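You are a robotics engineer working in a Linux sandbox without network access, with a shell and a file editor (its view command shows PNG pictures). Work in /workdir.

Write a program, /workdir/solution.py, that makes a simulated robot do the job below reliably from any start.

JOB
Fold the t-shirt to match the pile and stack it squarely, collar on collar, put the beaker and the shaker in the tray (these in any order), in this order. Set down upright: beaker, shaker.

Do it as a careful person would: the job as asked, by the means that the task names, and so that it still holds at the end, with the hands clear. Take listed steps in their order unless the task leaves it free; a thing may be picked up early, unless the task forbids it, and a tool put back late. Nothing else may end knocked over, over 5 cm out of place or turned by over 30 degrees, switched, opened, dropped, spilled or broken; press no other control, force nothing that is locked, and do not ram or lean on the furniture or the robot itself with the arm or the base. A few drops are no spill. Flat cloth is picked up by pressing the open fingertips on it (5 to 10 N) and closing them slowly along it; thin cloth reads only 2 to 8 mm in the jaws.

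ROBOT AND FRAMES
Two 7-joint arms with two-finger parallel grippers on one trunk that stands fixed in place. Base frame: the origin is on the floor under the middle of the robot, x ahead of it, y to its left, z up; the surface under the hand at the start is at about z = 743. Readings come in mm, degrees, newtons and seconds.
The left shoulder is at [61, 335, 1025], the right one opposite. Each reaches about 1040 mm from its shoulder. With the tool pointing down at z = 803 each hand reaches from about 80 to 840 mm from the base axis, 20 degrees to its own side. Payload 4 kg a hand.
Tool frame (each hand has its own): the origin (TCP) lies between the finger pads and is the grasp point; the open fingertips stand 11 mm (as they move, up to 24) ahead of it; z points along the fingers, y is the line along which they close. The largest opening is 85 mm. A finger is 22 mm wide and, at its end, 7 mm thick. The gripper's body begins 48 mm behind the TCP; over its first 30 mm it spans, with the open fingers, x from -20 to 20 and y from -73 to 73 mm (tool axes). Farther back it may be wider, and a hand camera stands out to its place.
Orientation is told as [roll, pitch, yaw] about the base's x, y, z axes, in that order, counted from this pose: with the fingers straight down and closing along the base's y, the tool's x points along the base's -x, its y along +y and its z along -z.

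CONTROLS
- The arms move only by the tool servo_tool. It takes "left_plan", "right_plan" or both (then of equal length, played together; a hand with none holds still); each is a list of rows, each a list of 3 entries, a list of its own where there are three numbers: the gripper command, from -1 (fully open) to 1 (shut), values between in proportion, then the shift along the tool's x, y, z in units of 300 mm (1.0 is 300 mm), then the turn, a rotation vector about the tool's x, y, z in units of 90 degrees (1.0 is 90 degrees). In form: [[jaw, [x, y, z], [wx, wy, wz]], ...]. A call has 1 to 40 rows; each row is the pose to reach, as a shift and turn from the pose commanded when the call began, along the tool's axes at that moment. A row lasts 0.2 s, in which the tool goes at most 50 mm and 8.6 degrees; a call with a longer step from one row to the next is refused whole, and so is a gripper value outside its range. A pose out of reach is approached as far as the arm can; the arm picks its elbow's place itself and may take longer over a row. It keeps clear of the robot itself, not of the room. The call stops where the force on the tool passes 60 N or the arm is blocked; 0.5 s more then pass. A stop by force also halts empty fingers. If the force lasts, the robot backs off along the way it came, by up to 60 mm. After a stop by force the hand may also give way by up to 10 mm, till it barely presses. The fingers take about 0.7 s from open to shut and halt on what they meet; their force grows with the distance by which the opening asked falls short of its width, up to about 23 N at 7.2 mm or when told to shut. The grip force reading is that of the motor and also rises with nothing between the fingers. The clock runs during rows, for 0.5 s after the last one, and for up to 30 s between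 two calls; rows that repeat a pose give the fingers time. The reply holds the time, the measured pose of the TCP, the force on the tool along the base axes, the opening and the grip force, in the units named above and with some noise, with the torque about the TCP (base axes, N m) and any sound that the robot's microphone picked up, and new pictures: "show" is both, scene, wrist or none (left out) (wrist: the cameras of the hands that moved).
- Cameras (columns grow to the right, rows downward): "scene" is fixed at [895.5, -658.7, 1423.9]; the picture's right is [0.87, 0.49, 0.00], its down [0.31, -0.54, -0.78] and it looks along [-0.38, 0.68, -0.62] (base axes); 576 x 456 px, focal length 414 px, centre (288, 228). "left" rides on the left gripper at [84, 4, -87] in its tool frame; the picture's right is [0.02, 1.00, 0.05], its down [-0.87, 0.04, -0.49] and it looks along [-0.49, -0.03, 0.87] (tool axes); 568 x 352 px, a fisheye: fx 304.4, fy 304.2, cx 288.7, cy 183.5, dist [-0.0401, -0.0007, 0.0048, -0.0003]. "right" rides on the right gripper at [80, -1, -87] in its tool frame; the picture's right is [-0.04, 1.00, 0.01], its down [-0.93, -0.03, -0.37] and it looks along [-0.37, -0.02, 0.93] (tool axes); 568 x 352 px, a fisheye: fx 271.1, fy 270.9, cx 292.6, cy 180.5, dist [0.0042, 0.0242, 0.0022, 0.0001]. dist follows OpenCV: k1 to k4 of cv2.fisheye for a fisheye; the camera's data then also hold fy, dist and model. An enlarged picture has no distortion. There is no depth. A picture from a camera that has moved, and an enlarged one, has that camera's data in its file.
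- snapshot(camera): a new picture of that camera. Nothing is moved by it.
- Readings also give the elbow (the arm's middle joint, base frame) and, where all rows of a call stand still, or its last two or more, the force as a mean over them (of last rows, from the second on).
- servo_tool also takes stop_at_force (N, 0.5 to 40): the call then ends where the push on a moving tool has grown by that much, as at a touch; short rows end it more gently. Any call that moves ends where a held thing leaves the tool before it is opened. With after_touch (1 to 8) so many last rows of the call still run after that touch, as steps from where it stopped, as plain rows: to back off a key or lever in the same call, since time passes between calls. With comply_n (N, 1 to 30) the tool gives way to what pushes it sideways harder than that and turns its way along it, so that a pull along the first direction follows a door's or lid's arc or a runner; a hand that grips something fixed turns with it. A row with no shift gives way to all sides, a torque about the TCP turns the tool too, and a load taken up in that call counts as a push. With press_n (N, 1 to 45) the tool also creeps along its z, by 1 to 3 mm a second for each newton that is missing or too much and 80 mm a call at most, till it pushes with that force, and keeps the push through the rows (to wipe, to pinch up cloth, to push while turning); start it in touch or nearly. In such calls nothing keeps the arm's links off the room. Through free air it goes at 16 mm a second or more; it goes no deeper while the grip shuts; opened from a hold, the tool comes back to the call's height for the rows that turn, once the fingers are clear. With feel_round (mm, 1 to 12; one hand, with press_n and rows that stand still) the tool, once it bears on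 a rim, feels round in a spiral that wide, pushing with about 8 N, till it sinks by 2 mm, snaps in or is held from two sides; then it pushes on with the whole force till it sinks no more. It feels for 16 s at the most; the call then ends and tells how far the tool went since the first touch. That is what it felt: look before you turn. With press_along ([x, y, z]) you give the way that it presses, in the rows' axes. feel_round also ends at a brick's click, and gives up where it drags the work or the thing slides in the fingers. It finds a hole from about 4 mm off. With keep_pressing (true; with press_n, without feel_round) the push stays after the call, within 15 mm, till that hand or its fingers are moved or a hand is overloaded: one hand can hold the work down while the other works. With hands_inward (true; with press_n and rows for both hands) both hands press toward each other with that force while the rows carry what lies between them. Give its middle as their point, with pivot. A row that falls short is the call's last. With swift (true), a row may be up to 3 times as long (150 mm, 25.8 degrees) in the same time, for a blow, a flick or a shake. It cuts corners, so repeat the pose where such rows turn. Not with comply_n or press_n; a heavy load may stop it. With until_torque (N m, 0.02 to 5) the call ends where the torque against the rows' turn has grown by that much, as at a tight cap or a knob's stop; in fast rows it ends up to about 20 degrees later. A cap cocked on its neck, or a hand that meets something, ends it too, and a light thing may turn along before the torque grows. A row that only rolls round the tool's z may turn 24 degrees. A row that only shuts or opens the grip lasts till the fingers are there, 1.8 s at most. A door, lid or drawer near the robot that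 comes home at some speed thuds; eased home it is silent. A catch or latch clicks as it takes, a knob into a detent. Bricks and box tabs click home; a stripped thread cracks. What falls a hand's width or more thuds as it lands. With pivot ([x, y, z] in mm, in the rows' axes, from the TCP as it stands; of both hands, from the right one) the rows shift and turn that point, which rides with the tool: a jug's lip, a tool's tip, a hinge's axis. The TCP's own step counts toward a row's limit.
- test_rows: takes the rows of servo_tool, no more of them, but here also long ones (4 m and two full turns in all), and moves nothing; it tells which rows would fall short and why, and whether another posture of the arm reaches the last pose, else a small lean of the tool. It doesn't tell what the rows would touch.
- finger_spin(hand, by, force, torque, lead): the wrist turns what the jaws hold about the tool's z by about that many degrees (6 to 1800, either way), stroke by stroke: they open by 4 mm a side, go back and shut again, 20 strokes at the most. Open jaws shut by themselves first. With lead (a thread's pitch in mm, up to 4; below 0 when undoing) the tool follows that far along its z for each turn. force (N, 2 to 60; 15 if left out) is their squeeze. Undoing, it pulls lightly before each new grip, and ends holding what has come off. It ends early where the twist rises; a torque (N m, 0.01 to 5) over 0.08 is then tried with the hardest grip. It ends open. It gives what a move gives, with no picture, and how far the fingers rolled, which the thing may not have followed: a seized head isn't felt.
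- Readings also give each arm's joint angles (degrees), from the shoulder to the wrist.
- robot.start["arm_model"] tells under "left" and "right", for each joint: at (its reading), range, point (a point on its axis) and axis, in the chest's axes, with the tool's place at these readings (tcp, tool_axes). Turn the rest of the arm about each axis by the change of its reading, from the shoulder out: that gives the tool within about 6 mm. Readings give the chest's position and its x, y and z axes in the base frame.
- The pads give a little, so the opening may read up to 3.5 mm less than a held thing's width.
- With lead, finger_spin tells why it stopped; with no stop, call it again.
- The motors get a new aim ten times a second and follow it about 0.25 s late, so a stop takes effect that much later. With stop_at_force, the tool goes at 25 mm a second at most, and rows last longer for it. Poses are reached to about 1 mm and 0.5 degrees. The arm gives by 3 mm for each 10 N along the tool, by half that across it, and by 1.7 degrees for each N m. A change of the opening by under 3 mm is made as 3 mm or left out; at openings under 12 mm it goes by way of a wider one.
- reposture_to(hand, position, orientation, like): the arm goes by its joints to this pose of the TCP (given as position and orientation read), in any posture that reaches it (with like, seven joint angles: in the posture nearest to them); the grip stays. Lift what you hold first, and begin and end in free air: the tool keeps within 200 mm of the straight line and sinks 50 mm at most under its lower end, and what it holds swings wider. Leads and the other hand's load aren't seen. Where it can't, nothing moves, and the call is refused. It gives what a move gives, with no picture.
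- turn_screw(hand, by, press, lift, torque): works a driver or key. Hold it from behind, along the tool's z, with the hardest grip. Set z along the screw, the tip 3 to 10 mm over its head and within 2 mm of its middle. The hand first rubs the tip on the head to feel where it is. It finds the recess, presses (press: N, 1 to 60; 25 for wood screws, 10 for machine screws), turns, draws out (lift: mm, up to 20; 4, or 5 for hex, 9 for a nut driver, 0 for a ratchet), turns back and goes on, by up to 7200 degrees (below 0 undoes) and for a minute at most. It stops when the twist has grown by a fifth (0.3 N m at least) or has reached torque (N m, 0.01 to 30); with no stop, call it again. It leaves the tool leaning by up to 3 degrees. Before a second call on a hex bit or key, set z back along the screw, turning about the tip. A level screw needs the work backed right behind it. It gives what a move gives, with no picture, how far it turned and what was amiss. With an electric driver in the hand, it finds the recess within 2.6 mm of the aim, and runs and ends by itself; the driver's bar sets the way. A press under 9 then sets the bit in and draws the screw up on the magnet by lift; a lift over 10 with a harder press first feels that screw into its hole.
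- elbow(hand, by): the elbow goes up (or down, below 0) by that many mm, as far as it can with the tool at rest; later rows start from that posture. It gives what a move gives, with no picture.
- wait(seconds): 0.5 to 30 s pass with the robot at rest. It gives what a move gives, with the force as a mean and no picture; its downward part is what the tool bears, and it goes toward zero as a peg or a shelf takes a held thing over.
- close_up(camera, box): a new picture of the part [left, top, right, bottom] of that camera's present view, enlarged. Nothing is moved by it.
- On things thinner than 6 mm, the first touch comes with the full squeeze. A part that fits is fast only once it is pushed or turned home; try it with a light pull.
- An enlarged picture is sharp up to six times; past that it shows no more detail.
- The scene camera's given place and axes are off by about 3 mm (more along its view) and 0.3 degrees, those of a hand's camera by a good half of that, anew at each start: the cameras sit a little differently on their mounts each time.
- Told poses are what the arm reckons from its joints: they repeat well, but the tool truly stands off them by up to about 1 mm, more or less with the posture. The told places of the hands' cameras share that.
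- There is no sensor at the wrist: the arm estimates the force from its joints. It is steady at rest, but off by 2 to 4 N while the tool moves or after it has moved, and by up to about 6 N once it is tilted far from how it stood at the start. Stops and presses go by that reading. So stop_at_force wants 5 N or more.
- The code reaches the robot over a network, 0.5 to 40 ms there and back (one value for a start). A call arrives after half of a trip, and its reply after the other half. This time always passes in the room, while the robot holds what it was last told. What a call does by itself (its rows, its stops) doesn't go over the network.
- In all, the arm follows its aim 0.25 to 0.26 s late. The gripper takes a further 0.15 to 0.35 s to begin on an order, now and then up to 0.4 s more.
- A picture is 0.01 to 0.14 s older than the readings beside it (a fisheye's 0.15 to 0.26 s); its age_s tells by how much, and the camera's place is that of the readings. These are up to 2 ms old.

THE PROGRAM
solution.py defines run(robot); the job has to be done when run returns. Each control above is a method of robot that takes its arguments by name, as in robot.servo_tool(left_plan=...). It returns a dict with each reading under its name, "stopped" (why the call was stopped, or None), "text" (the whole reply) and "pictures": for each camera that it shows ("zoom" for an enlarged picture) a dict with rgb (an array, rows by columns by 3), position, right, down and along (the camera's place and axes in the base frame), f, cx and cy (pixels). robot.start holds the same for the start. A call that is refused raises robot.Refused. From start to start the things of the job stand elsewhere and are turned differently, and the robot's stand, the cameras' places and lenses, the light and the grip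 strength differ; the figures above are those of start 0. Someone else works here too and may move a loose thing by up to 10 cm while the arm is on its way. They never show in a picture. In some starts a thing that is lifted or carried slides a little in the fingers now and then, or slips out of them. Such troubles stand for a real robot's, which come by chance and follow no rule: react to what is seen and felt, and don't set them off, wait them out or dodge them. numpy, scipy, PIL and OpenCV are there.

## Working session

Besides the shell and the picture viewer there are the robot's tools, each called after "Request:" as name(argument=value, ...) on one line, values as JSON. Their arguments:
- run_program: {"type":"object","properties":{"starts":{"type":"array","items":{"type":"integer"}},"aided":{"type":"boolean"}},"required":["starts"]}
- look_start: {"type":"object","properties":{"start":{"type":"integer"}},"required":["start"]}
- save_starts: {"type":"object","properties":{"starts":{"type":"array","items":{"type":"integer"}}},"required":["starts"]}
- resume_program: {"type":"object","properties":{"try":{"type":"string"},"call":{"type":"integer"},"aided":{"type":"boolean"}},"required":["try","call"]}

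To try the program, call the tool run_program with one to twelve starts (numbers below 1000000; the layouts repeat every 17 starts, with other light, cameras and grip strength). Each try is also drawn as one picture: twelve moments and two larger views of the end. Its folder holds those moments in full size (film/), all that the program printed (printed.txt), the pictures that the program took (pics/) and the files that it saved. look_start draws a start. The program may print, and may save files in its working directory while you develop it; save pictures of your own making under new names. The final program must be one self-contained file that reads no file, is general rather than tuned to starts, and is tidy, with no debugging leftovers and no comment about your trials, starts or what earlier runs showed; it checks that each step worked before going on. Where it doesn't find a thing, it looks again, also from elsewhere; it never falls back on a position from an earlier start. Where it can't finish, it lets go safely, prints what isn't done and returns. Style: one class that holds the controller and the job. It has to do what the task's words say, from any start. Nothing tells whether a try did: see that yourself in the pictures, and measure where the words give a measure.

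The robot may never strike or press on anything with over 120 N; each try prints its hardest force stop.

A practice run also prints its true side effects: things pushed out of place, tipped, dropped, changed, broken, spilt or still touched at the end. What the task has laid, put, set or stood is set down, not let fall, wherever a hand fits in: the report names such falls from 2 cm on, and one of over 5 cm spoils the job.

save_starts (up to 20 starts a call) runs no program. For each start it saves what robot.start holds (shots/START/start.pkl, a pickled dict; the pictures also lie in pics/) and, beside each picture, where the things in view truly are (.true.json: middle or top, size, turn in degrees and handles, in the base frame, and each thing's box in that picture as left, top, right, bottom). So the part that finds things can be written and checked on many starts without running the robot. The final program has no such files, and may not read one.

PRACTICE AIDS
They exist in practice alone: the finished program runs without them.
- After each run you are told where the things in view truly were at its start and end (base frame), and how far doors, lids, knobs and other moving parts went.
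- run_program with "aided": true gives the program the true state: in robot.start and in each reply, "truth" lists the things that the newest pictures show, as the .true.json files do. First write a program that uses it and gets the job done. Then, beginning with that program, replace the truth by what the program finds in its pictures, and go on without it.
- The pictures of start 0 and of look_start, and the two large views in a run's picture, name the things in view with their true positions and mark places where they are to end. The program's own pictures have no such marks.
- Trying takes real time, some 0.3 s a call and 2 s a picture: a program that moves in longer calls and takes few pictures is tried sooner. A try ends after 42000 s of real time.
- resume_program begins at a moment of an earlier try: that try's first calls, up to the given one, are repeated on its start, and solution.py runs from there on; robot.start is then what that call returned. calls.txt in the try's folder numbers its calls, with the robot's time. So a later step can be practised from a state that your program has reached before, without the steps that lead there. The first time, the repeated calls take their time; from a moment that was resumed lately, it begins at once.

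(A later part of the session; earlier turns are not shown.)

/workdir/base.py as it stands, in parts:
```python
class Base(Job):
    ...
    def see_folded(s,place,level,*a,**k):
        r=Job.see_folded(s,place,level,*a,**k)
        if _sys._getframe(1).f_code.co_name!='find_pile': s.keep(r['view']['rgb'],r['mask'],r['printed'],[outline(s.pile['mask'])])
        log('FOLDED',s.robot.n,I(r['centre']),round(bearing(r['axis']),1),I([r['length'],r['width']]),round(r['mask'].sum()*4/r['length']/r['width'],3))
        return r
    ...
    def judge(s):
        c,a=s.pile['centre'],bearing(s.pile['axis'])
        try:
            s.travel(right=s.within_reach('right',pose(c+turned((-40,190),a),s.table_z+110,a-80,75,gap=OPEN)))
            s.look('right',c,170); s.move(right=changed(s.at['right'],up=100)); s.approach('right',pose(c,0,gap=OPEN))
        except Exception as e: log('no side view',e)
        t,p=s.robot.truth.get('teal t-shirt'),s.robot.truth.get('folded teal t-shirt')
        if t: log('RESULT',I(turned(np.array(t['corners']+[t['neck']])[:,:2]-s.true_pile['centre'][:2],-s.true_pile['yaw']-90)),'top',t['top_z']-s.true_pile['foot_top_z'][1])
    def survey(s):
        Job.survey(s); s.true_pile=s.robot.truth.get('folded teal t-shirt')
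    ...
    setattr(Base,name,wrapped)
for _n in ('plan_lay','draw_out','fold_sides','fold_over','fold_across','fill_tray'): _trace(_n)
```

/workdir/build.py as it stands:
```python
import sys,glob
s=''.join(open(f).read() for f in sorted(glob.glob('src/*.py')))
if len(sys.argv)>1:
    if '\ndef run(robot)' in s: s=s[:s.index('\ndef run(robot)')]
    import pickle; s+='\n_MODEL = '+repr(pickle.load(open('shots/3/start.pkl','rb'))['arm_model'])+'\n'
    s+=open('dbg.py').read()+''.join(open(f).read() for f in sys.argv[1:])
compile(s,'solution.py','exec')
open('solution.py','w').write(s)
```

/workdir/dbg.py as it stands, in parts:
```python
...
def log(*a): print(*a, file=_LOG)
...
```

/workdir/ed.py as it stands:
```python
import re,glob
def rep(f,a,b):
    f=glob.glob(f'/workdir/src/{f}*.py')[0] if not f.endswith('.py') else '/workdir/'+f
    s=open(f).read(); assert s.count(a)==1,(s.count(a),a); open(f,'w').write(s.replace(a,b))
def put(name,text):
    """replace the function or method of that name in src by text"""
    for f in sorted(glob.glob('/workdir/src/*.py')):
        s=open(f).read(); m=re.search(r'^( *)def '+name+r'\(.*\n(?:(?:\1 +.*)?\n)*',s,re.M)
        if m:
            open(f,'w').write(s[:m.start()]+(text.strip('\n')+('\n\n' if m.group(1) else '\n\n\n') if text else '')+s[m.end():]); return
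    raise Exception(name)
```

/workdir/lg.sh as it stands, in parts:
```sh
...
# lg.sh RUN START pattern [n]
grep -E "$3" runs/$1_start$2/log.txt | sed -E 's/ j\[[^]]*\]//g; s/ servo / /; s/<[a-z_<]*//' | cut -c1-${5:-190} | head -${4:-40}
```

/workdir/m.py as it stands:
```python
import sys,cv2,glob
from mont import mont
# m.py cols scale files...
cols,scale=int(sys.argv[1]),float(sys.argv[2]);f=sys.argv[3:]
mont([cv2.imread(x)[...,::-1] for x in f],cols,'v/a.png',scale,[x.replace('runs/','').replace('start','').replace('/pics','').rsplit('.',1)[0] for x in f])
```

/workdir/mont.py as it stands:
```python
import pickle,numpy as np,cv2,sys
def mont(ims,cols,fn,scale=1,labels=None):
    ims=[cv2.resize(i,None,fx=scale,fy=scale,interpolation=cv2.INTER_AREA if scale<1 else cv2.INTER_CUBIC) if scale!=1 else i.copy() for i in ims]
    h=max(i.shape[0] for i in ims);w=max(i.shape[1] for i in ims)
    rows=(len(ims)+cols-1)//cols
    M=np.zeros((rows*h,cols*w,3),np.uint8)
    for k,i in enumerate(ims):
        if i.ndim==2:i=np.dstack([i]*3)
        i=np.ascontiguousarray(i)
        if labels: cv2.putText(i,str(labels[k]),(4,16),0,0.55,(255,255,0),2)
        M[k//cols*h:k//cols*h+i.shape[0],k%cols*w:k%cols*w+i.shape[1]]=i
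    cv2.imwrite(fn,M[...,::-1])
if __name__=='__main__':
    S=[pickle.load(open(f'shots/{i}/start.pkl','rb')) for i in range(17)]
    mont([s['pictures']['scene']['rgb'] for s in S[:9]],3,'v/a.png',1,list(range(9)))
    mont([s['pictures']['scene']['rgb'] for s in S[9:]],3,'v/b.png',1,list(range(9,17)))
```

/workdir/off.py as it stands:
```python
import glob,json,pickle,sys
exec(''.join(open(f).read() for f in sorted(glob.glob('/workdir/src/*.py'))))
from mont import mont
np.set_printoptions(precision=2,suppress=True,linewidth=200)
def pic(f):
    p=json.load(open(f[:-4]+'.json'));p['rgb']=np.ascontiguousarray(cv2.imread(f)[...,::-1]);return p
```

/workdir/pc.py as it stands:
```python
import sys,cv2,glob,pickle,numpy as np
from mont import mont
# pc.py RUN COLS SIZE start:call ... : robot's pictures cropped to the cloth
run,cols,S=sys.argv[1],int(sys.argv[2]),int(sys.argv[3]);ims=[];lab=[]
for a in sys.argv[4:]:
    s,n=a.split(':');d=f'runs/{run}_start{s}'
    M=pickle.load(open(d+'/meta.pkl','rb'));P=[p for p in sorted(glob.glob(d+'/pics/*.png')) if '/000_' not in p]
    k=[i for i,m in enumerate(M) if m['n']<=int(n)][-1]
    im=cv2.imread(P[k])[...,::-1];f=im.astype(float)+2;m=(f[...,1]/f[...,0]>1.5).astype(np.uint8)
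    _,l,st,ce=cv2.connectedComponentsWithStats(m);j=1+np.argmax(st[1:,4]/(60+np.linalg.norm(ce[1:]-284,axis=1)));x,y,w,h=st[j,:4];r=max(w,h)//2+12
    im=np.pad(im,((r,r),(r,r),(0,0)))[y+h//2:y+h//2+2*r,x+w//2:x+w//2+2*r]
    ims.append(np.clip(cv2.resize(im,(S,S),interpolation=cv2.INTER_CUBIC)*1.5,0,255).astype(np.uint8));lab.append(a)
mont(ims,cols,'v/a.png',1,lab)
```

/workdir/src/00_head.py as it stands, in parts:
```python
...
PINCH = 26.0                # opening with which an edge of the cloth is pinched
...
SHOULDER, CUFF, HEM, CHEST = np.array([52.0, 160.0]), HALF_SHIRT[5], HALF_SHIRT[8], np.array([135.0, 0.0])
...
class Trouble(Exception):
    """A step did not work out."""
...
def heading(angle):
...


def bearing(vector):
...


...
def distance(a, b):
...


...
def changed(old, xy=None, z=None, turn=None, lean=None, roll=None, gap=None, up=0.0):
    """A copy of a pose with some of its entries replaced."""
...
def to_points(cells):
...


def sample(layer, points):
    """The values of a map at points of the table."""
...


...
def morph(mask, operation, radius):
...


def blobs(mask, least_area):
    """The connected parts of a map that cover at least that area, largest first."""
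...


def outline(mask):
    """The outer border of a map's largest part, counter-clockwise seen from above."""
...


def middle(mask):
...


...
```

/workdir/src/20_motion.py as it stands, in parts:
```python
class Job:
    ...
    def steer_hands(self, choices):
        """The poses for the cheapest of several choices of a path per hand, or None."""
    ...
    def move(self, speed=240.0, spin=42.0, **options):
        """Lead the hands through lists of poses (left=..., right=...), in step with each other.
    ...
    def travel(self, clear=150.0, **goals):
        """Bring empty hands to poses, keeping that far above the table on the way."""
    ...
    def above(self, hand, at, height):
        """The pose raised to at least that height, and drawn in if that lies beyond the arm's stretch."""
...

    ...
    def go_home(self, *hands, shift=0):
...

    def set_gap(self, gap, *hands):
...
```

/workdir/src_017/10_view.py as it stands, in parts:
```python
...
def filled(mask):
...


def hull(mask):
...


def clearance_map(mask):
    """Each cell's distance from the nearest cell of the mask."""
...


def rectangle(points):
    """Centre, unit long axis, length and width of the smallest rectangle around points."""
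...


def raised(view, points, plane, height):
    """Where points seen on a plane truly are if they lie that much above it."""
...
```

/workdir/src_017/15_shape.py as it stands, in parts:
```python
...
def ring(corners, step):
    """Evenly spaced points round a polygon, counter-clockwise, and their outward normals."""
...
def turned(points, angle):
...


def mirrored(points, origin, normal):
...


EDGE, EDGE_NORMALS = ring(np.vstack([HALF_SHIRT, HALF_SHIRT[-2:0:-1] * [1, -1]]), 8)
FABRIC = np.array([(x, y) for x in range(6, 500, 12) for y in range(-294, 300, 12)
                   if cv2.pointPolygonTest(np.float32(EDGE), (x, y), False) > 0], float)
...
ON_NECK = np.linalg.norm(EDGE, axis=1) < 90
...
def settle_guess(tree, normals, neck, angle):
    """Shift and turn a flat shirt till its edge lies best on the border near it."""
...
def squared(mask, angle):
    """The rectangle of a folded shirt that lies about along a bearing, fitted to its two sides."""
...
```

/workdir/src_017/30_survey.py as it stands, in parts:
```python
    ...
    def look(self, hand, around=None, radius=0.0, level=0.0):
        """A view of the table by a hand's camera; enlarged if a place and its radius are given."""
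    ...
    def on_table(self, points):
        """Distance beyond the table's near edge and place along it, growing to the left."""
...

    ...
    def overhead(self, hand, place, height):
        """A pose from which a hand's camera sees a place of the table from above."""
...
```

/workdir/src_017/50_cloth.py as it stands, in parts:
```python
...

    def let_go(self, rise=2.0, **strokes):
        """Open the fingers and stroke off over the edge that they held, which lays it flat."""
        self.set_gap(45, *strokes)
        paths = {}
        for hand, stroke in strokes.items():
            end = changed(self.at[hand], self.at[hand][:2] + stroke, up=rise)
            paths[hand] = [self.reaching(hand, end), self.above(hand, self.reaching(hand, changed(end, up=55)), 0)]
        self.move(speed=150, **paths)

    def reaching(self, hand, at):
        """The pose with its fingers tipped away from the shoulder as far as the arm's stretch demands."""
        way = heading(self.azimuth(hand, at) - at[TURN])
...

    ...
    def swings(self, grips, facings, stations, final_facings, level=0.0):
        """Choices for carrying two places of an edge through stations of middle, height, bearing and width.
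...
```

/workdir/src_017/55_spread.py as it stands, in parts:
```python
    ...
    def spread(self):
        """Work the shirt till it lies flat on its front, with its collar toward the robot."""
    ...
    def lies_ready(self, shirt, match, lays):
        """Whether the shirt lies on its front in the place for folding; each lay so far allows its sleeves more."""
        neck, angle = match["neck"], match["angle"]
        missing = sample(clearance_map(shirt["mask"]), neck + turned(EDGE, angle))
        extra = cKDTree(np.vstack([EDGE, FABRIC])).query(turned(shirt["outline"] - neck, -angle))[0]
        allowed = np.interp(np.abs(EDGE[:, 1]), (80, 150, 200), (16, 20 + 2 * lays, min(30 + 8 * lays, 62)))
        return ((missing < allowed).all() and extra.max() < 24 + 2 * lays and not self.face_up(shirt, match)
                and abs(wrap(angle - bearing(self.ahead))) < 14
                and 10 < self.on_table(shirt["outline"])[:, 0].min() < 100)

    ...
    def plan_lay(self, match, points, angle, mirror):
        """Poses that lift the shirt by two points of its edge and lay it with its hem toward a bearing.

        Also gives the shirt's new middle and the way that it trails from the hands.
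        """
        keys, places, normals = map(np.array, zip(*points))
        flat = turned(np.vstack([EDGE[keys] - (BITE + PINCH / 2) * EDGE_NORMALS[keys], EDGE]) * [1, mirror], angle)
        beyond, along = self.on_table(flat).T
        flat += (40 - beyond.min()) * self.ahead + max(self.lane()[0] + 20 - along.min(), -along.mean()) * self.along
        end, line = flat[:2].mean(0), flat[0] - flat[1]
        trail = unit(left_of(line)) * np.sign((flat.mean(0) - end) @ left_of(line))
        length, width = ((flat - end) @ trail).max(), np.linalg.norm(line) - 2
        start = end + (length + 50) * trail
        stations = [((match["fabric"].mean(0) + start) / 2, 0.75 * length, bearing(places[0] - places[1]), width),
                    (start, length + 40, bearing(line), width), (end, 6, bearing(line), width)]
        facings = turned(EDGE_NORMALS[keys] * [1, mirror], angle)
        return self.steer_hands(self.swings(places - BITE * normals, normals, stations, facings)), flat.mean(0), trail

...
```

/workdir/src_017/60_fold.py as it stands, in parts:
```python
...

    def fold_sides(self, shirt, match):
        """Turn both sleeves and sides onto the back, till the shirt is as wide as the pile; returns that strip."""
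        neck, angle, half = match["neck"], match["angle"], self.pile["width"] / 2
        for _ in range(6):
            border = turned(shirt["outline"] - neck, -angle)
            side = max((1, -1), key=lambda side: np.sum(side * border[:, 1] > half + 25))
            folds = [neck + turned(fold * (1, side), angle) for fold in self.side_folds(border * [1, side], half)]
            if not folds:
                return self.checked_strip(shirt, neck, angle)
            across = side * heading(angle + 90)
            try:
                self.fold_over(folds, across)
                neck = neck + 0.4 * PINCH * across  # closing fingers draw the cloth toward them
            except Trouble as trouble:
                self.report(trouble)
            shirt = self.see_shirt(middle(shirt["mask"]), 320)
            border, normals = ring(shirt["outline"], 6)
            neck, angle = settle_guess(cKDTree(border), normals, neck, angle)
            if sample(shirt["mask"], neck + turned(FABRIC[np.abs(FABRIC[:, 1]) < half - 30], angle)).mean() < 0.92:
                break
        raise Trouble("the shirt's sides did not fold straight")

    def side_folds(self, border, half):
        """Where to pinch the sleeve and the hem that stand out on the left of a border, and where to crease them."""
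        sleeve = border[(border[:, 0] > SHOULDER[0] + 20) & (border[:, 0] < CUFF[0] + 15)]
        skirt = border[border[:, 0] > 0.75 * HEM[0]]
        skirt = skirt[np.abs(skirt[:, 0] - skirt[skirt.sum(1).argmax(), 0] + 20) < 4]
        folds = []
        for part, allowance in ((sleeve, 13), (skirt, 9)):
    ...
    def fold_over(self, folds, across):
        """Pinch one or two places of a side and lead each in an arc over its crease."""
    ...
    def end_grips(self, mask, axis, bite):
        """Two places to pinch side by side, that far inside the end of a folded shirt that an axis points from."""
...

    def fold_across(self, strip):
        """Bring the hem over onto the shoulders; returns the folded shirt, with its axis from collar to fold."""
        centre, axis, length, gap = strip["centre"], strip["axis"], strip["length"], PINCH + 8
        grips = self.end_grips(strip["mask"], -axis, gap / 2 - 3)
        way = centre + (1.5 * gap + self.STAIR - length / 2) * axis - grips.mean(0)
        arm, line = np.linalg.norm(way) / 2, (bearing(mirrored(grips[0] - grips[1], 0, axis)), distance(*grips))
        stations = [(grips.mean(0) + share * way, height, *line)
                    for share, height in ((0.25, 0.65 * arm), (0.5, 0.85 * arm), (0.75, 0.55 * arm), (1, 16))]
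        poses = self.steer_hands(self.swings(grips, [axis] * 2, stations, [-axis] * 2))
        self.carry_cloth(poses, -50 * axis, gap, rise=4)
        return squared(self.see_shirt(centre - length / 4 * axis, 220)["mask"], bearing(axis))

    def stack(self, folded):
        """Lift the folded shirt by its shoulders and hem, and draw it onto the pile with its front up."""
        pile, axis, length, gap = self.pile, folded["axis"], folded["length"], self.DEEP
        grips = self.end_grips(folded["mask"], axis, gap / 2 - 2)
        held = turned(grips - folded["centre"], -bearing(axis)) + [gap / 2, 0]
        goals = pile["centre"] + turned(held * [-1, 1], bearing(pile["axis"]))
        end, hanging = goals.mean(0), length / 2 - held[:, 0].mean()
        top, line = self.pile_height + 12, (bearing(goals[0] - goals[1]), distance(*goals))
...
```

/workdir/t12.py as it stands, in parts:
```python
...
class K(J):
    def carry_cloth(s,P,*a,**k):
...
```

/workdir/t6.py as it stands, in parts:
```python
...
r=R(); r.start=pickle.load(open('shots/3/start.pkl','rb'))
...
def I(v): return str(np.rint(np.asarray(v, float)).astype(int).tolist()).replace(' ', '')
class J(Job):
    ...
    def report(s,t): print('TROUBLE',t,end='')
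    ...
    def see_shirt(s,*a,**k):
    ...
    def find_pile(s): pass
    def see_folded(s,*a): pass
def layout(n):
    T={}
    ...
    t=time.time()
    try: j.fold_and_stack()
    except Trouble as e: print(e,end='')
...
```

View /workdir/v/a.png

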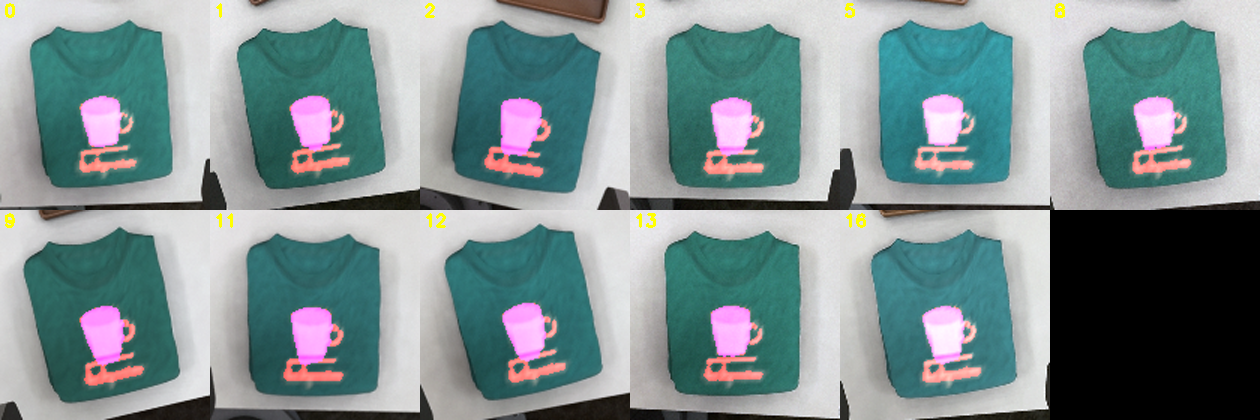

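```bash
cd /workdir && python - <<'E'
from ed import *
put('see_folded','''
    def see_folded(self, place, level, angle=None):
        """The rectangle and the print of folded shirts near a place, seen from straight above.

        Its axis points to the collar: about along the bearing given, or else away from the print.
        """
        for _ in range(2):
            self.travel(right=self.overhead("right", place, 300))
            view = self.look("right", place, 230, level)
            parts = blobs(filled(morph(view["cloth"], cv2.MORPH_OPEN, 4)), 15000)
            if not parts:
                raise Trouble("the folded shirts were not found")
            part = min(parts, key=lambda part: distance(middle(part), place))
            place, before = middle(part), place
            if distance(place, before) < 40:
                break
        marks = blobs(morph(morph(hull(part), cv2.MORPH_ERODE, 26) & ~view["cloth"], cv2.MORPH_OPEN, 8), 800)
        if not marks:
            raise Trouble("the print does not show on top")
        if angle is None:
            centre, axis, _, _ = rectangle(outline(part))
            angle = bearing(axis * np.sign((centre - middle(marks[0])) @ axis))
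        folded = squared(part | morph(hull(part), cv2.MORPH_ERODE, 8), angle)
        mark = turned(raised(view, to_points(np.argwhere(marks[0])), self.table_z + level, 20), -angle)
        return {**folded, "print": turned([mark[:, 0].max(), mark[:, 1].mean()], angle), "view": view}
''')
put('let_go','''
    def let_go(self, rise=2.0, **strokes):
        """Open the fingers, rise that much and stroke off over the edge that they held, which lays it flat."""
        self.set_gap(45, *strokes)
        paths = {}
        for hand, stroke in strokes.items():
            *low, high = (self.reaching(hand, changed(self.at[hand], self.at[hand][:2] + share * stroke, up=up))
                          for share, up in ((0.3, rise), (1, rise), (1, rise + 55)))
            paths[hand] = [*low, self.above(hand, high, 0)]
        self.move(speed=150, **paths)
''')
put('fold_sides','''
    def fold_sides(self, shirt, match):
        """Turn both sleeves and sides onto the back, till the shirt is as wide as the pile; returns that strip."""
        neck, angle, half = match["neck"], match["angle"], self.pile["width"] / 2
        for _ in range(5):
            border = turned(shirt["outline"] - neck, -angle)
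            side = max((1, -1), key=lambda side: np.sum(side * border[:, 1] > half + 25))
            folds = [neck + turned(fold * (1, side), angle) for fold in self.side_folds(border * [1, side], half)]
            if not folds:
                break
            across = side * heading(angle + 90)
            try:
                self.fold_over(folds, across)
                neck = neck + 0.4 * PINCH * across  # closing fingers draw the cloth toward them
            except Trouble as trouble:
                self.report(trouble)
            shirt = self.see_shirt(middle(shirt["mask"]), 320)
            strip = squared(shirt["mask"], angle)
            if strip["width"] < self.pile["width"] + 24:
                if self.is_even(strip):
                    return strip
                break
            border, normals = ring(shirt["outline"], 6)
            neck, angle = settle_guess(cKDTree(border), normals, neck, angle)
            if sample(shirt["mask"], neck + turned(FABRIC[np.abs(FABRIC[:, 1]) < half - 30], angle)).mean() < 0.92:
                break
        raise Trouble("the shirt's sides did not fold straight")
''')
put('checked_strip','''
    def is_even(self, strip):
        """Whether the shirt with its sides folded is straight and at full length, with the neck in its middle."""
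        border = cKDTree(turned(outline(strip["mask"]) - strip["centre"], -bearing(strip["axis"])))
        necks = np.mgrid[-8:9:2, -44:45:2].reshape(2, -1).T - [strip["length"] / 2, 0]
        neck = necks[np.minimum(border.query(necks[:, None] + EDGE[ON_NECK])[0], 6).mean(1).argmin()]
        return (strip["width"] > self.pile["width"] - 16 and strip["length"] > 0.95 * HEM[0] and strip["fill"] > 0.82
                and abs(neck[1]) < 22)
''')
put('fold_across','''
    def fold_across(self, strip):
        """Draw the strip within easy reach by its shoulders and bring them over onto the hem; returns the result."""
        axis, length, gap = strip["axis"], strip["length"], self.ACROSS
        grips = self.end_grips(strip["mask"], axis, gap / 2 - 2)
        collar = (grips.mean(0) - strip["centre"]) @ axis + (length + gap) / 2
        hem = strip["centre"] + (length - gap) / 2 * axis
        draw = max(hem @ self.ahead - 690, 0)
        start, hem = grips.mean(0) - draw * axis, hem - draw * axis
        way = hem + (self.STAIR - collar) * axis - start
        arm, line = np.linalg.norm(way) / 2, (bearing(mirrored(grips[0] - grips[1], 0, axis)), distance(*grips))
        stations = [(start - 0.2 * draw * axis, max(0.5 * draw, 31), bearing(grips[0] - grips[1]), line[1])]
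        stations += [(start + share * way, height, *line)
                     for share, height in ((0.25, 0.7 * arm), (0.5, 0.85 * arm), (0.75, 0.55 * arm), (1, 16))]
        poses = self.steer_hands(self.swings(grips, [-axis] * 2, stations, [axis] * 2))
        self.carry_cloth(poses, (gap + 15) * axis, gap, self.RISE)
        self.go_home("left")
        return self.see_folded(hem - length / 4 * axis, 15, bearing(axis))
''')
put('stack','''
    def move_folded(self, folded, level, goal, top):
        """Lift the folded shirt from a level by its shoulders and hem, and lay it on a goal at another, fold first."""
        axis, gap = folded["axis"], self.DEEP
        grips = self.end_grips(folded["mask"], -axis, gap / 2 - 2)
        held = turned(grips - folded["centre"], -bearing(axis)) - [gap / 2, 0]
        goals = goal["centre"] + turned(held + [self.ONWARD, 0], bearing(goal["axis"]))
        hanging, line = folded["length"] / 2 + held[:, 0].mean(), (bearing(goals[0] - goals[1]), distance(*goals))
        high = max(level, top) + hanging + 25
        stations = [(grips.mean(0) - share * hanging * axis, height, bearing(grips[0] - grips[1]), line[1])
                    for share, height in ((0.45, level + 0.6 * hanging), (0.8, high))]
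        stations += [(goals.mean(0) - back * goal["axis"], height, *line)
                     for back, height in ((hanging, high), (hanging - 12, top + hanging - 10),
                                          (0.45 * hanging, top + 0.55 * hanging), (22, top + 30), (0, top + 12))]
        poses = self.steer_hands(self.swings(grips, [axis] * 2, stations, [goal["axis"]] * 2, level))
        self.carry_cloth(poses, (gap + 15) * goal["axis"], gap, self.RISE + 5)
        self.go_home("left")
        return self.see_folded(goal["centre"], top + 15, bearing(goal["axis"]))
''')
put('fold_and_stack','''
    def matches_pile(self, folded):
        """Whether a folded shirt is square, has the pile's size and shows its print where the pile does."""
        marks = [turned(one["print"] - one["centre"], -bearing(one["axis"])) for one in (folded, self.pile)]
        return (max(abs(folded[size] - self.pile[size]) for size in ("length", "width")) < 22
                and folded["fill"] > 0.85 and distance(*marks) < 24)

    def lies_on_pile(self, folded):
        """Whether the stack is as neat as the pile was, with its print and its edges over the pile's."""
        return (self.matches_pile(folded) and distance(folded["print"], self.pile["print"]) < 20
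                and clearance_map(self.pile["mask"])[folded["mask"]].max() < 18)

    def fold_and_stack(self):
        folded = self.fold_across(self.fold_sides(*self.spread()))
        self.stack(folded)

    def stack(self, folded):
        """Lay the folded shirt on the pile; if it does not come to lie squarely, take it off and lay it again."""
        for _ in range(3):
            if not self.matches_pile(folded):
                break
            self.find_pile()
            stack = self.move_folded(folded, 0, self.pile, self.pile_height)
            if self.lies_on_pile(stack):
                del self.places["shirt"]
                return
            folded = self.move_folded(stack, self.pile_height, folded, 0)
        raise Trouble("the folded shirt does not match the pile")
''')
rep('55','flat += (40 - beyond.min())','flat += (28 - beyond.min())')
rep('55','and 10 < self.on_table(shirt["outline"])[:, 0].min() < 100','and 2 < self.on_table(shirt["outline"])[:, 0].min() < 85')
rep('base.py',"r['mask'],r['printed'],[outline(s.pile['mask'])])","r['mask'],r['mask'],[outline(s.pile['mask'])])")
rep('base.py',"round(r['mask'].sum()*4/r['length']/r['width'],3))","round(r['fill'],3),'print',I(turned(r['print']-r['centre'],-bearing(r['axis']))),*(['on pile',I(turned(r['print']-s.pile['print'],-bearing(r['axis']))),round(clearance_map(s.pile['mask'])[r['mask']].max())] if level>30 else []))\n        t=s.robot.truth.get('teal t-shirt')\n        if t and len(a): log('INSIDE',I(turned(np.array(t['own_corners']+[t['neck']])[:,:2]-r['centre'],-bearing(r['axis']))))")
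rep('base.py',"'fold_across','fill_tray')","'fold_across','move_folded','fill_tray')")
E
cat > e8.py <<'E'
class Dev(Base):
    WIPE=8; DEEP=56; STAIR=15; ACROSS=44; RISE=12; ONWARD=6; SHOULDER=SHOULDER
    def main(s):
        s.survey()
        strip=squared(s.see_shirt(middle(s.places['shirt']))['mask'],bearing(s.ahead))
        log('EVEN',s.is_even(strip))
        f=s.fold_across(strip); log('MATCH',s.matches_pile(f))
        s.find_pile(); log('ON',s.lies_on_pile(s.move_folded(f,0,s.pile,s.pile_height))); s.judge()
E
cat > t14.py <<'E'
from t6 import *
import re
j=layout(3)
for f in sorted(glob.glob('runs/01[457]_start*/see*.npz')):
    F=np.load(f);m=F['mask']
    if not 65000<m.sum()*4<95000: continue
    s=squared(m,bearing(F['frame'][1]))
    if s['width']>240 or s['length']<400: continue
    border = cKDTree(turned(outline(m) - s["centre"], -bearing(s["axis"])))
    necks = np.mgrid[-8:9:2, -44:45:2].reshape(2, -1).T - [s["length"] / 2, 0]
    neck = necks[np.minimum(border.query(necks[:, None] + EDGE[ON_NECK])[0], 6).mean(1).argmin()]
    print(f[5:-4],I([s['length'],s['width'],100*s['fill'],neck[1],turned(F['truth'][4,:2]-s['centre'],-bearing(s['axis']))[1]]),j.is_even(s),end='; ')
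E
python t14.py; python build.py base.py e8.py; sed -n 181,183p runs/017_start5/calls.txt | cut -c1-100
```

```text
014_start0/see171 [433,183,90,-14,-6] True; 014_start1/see159 [439,203,94,0,-3] True; 014_start11/see179 [464,222,64,-14,14] False; 014_start11/see241 [445,185,94,20,13] True; 014_start2/see108 [447,233,63,44,53] False; 014_start3/see133 [435,195,92,-12,-2] True; 014_start4/see106 [473,202,70,-44,28] False; 014_start4/see218 [436,208,90,-14,-10] True; 014_start4/see234 [431,205,92,-4,-6] True; 014_start6/see137 [438,191,91,32,26] False; 014_start6/see146 [438,191,92,36,25] False; 014_start6/see155 [448,233,62,22,-17] False; 014_start9/see106 [443,202,74,34,-95] False; 014_start9/see169 [443,200,93,4,-6] True; 014_start9/see180 [441,200,90,-6,-6] True; 015_start0/see233 [449,193,90,-20,-15] True; 015_start0/see242 [449,193,90,-18,-15] True; 015_start1/see177 [439,189,91,-14,-9] True; 015_start1/see186 [439,188,91,-12,-9] True; 015_start10/see380 [435,189,93,-2,5] True; 015_start13/see176 [429,191,90,-10,-2] True; 015_start14/see111 [445,231,67,32,-107] False; 015_start14/see197 [428,183,90,-6,3] True; 015_start14/see206 [430,183,90,-8,4] True; 015_start2/see135 [444,227,74,10,-100] False; 015_start3/see193 [438,200,89,4,14] True; 015_start4/see163 [439,185,94,-4,-7] True; 015_start5/see208 [442,191,92,12,12] True; 015_start6/see204 [441,193,89,-2,15] True; 015_start7/see334 [450,185,92,-8,-3] True; 015_start9/see118 [480,184,75,-36,-88] False; 015_start9/see217 [441,179,88,-18,-12] True; 015_start9/see226 [440,179,88,-16,-12] True; 017_start11/see207 [433,194,92,6,14] True; 017_start11/see219 [435,196,89,18,16] True; 017_start11/see236 [435,196,89,20,16] True; 017_start12/see102 [423,223,70,20,52] False; 017_start13/see174 [442,204,94,14,12] True; 017_start15/see241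 [445,202,94,10,6] True; 017_start16/see180 [445,200,93,-14,-4] True; 017_start2/see158 [436,200,91,24,24] False; 017_start2/see170 [433,202,89,24,27] False; 017_start2/see188 [433,201,89,22,27] False; 017_start3/see298 [442,201,93,12,4] True; 017_start5/see180 [440,206,89,-10,-2] True; 017_start8/see144 [512,208,68,26,-75] False; 017_start8/see185 [501,209,63,26,-3] False; 017_start9/see220 [447,191,93,-4,-10] True; 017_start9/see232 [440,191,93,-4,-10] True; 181 384.5 s reposture_to
182 390.0 s reposture_to
183 391.4 s servo_tool
```

Request:
resume_program(try="017_start5", call=180, aided=true)

```text
start 5: the program ran to its end; ended at 511 s after 67 calls; force stops 0; side effects: none; picture: runs/018_start5/film.png
truly, at the start (base frame, mm): teal t-shirt middle [579.0, 180.0, 778.0], its own corners (two of the hem, then the upper outer ends) [[563.0, 134.0, 746.0], [558.0, 201.0, 746.0], [541.0, 269.0, 746.0], [621.0, 114.0, 745.0]], the middle of its top edge [567.0, 216.0, 796.0], 18% lying open; beaker middle [752.0, 394.0, 770.0], turned 89.0 degrees; tray top [766.0, -434.0, 749.0], turned -96.0 degrees; shaker middle [701.0, 236.0, 780.0], turned 171.0 degrees; folded teal t-shirt middle [569.0, -484.0, 775.0], turned -90.0 degrees; folded teal t-shirt middle [579.0, -481.0, 754.0], turned -93.0 degrees; tray middle [766.0, -434.0, 752.0], turned -96.0 degrees
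truly, at the end (base frame, mm): teal t-shirt middle [528.0, -491.0, 797.0], its own corners (two of the hem, then the upper outer ends) [[534.0, -386.0, 763.0], [611.0, -534.0, 788.0], [496.0, -598.0, 788.0], [542.0, -450.0, 789.0]], the middle of its top edge [651.0, -488.0, 788.0], 33% lying open; beaker middle [912.0, -419.0, 770.0], turned 38.0 degrees; tray top [766.0, -434.0, 749.0], turned -96.0 degrees; shaker middle [840.0, -611.0, 780.0], turned 90.0 degrees; folded teal t-shirt middle [569.0, -484.0, 775.0], turned -90.0 degrees; folded teal t-shirt middle [579.0, -481.0, 754.0], turned -93.0 degrees; tray middle [766.0, -434.0, 752.0], turned -96.0 degrees
```

```bash
cd /workdir; awk '/^EVEN/,/^END/' runs/018_start5/log.txt | sed -E 's/ j\[[^]]*\]//g; s/ F\[[^]]*\]//g; s/<[a-z_<]*//' | grep -vE 'repos|wait|travel' | uniq | cut -c1-130 | head -60; ls runs/018_start5/pics | tail -12 | tr '\n' ' '; python m.py 3 0.8 $(ls runs/018_start5/pics/*.png | tail -9)
```

```text
EVEN True
DO fold_across 27
#31 servo pinch w1078 t428.2 L[502,68] h7.0 [90,0,0] g44.4 R[515,-84] h6.6 [-90,0,0] g43.7
      shirt [[869,61,772],[893,-57,759],[624,-50,776],[621,53,767]] neck[482,-9,746] open0.54 top42
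#32 servo pinch w1165 t435.9 L[505,66] h4.7 [91,0,-1] g6.0 R[517,-83] h3.8 [-90,0,0] g6.4
      shirt [[858,64,772],[885,-65,759],[609,-51,776],[607,53,767]] neck[493,-12,749] open0.52 top42
#33 servo follow w1212 t440.7 L[643,72] h14.9 [90,0,0] g6.0 R[633,-82] h17.2 [-90,0,0] g4.4
      shirt [[613,67,752],[639,-57,750],[498,-93,761],[563,55,756]] neck[622,-5,764] open0.25 top38
#34 snaps let_go w1213
#35 snaps let_go w1214
#36 servo set_gap w1227 t442.1 L[643,72] h13.6 [90,0,0] g44.9 R[633,-82] h17.2 [-90,0,0] g44.4
      shirt [[606,65,753],[628,-57,752],[490,-91,759],[557,54,756]] neck[616,-11,772] open0.26 top38
#37 servo let_go w1239 t443.7 L[703,73] h81.0 [90,0,0] g44.9 R[692,-82] h83.7 [-90,0,0] g44.4
      shirt [[607,65,755],[629,-58,753],[490,-91,758],[557,54,756]] neck[676,-10,746] open0.3 top37
#41 close look w1245
FOLDED 41 [569,-5] -3.7 [236,217] 0.87 print [23,9]
INSIDE [[33,72],[63,-49],[-74,-91],[-16,58],[107,2]]
MATCH False
#44 close look w1248
FOLDED 44 [570,-486] -0.1 [232,188] 0.939 print [9,4]
DO move_folded 44
#48 servo pinch w1262 t469.8 L[657,63] h8.0 [-74,0,0] g55.9 R[632,-88] h6.6 [-93,0,0] g55.9
      shirt [[607,66,751],[630,-58,754],[490,-91,759],[557,54,756]] neck[676,-10,746] open0.31 top37
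#49 servo pinch w1307 t473.7 L[657,62] h6.5 [-74,0,0] g6.0 R[634,-86] h5.8 [-93,0,0] g6.4
      shirt [[623,69,751],[637,-59,762],[513,-95,760],[574,56,756]] neck[673,-19,757] open0.27 top46
#50 servo follow w1383 t480.2 L[633,-417] h56.6 [-64,45,0] g6.0 R[613,-566] h52.0 [-94,0,0] g6.0
      shirt [[534,-386,763],[614,-534,798],[497,-598,792],[543,-450,789]] neck[632,-484,814] open0.3 top97
#51 snaps let_go w1384
#52 snaps let_go w1385
#53 servo set_gap w1399 t481.5 L[633,-417] h56.4 [-64,45,0] g44.9 R[613,-566] h52.0 [-94,0,0] g44.9
      shirt [[534,-386,763],[610,-534,788],[496,-598,788],[542,-450,789]] neck[650,-489,791] open0.31 top83
#54 servo let_go w1412 t483.8 L[704,-415] h128.8 [-63,56,3] g44.9 R[684,-566] h124.4 [-94,0,0] g44.9
      shirt [[534,-386,763],[611,-534,788],[496,-598,788],[542,-450,789]] neck[651,-488,788] open0.33 top83
#59 close look w1420
FOLDED 59 [554,-491] -0.2 [252,238] 0.799 print [33,1] on pile [8,-7] 38
INSIDE [[-20,105],[57,-42],[-57,-107],[-12,41],[97,4]]
ON False
#62 close look w1425
#63 servo judge w1426 t503.2 R[530,-297] h210.1 [-79,75,-1] g85.1
RESULT [[-145,94],[-112,-115],[62,-93],[86,79],[82,-4]] top 41.0
END w1431 cpu4
262_zoom.json 262_zoom.png 265_zoom.json 265_zoom.png 273_right.json 273_right.png 274_left.json 274_left.png 282_zoom.json 282_zoom.png 285_zoom.json 285_zoom.png 
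```

View /workdir/v/a.png

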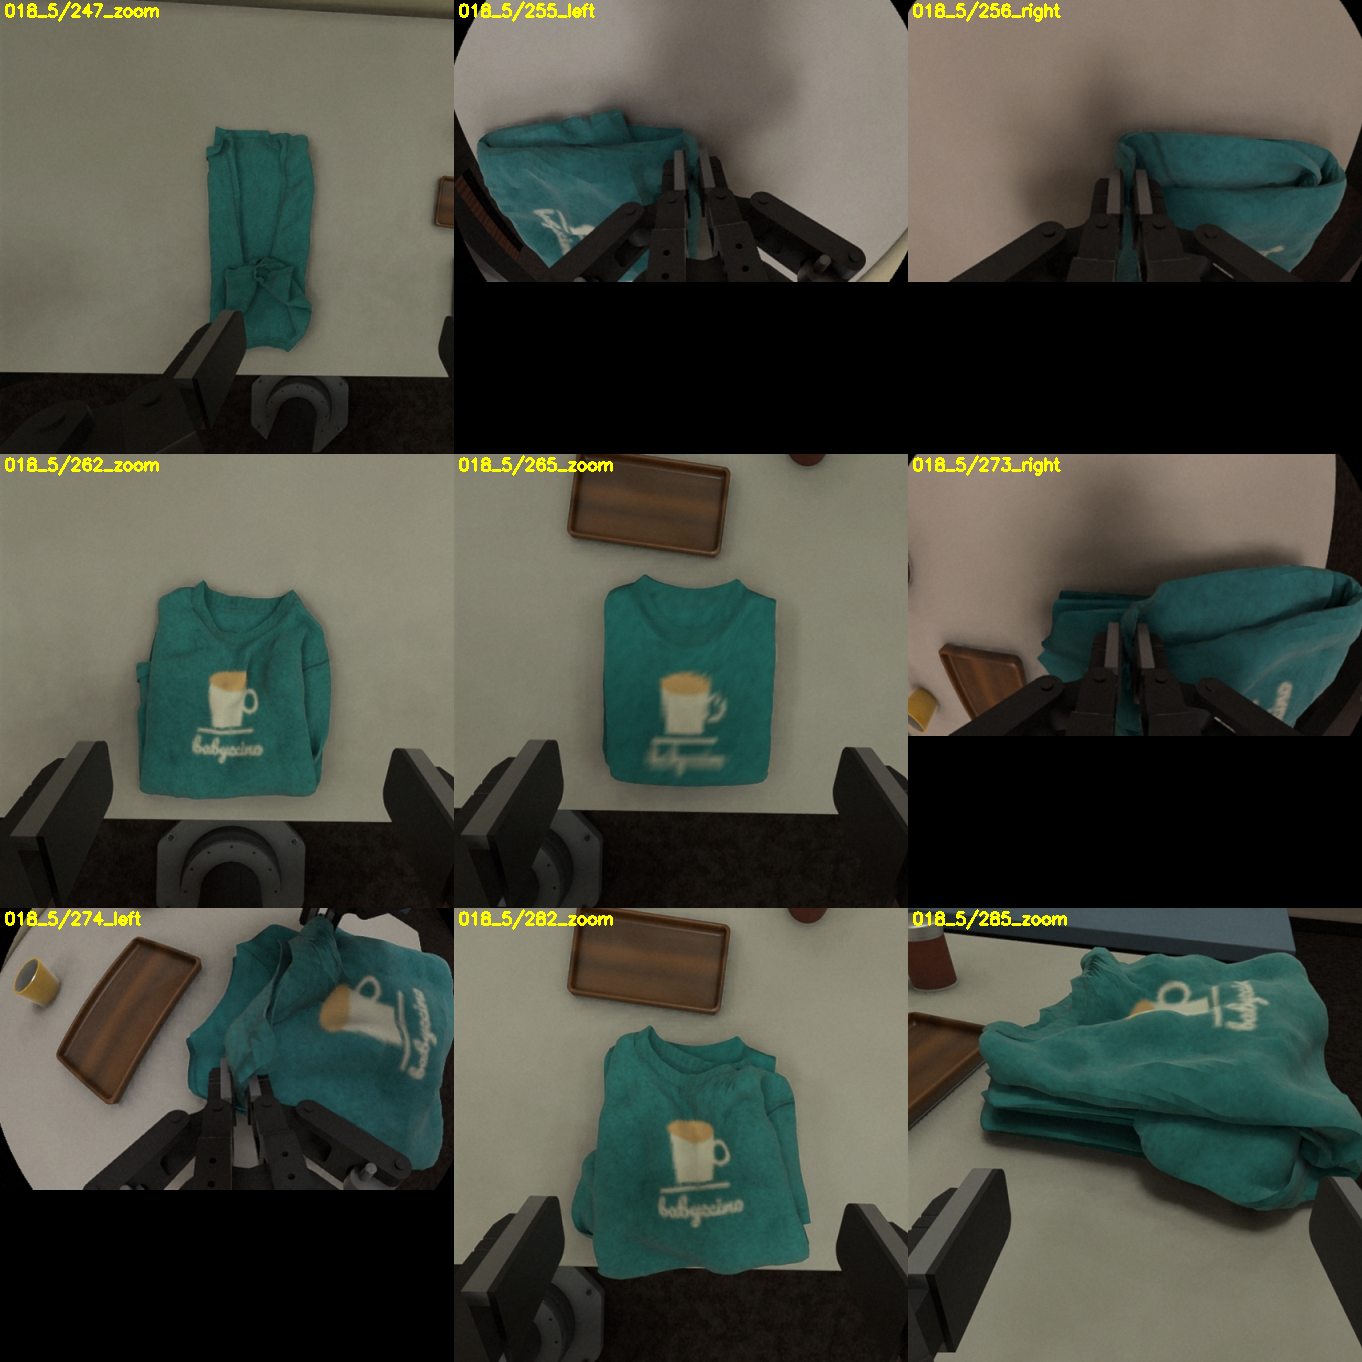

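```bash
cd /workdir; python pc.py 017 4 440 5:150 5:164 5:179 5:194 5:158 5:159 5:187 5:188 15:248 15:249 3:305 3:306
```

```text
(no output)
```

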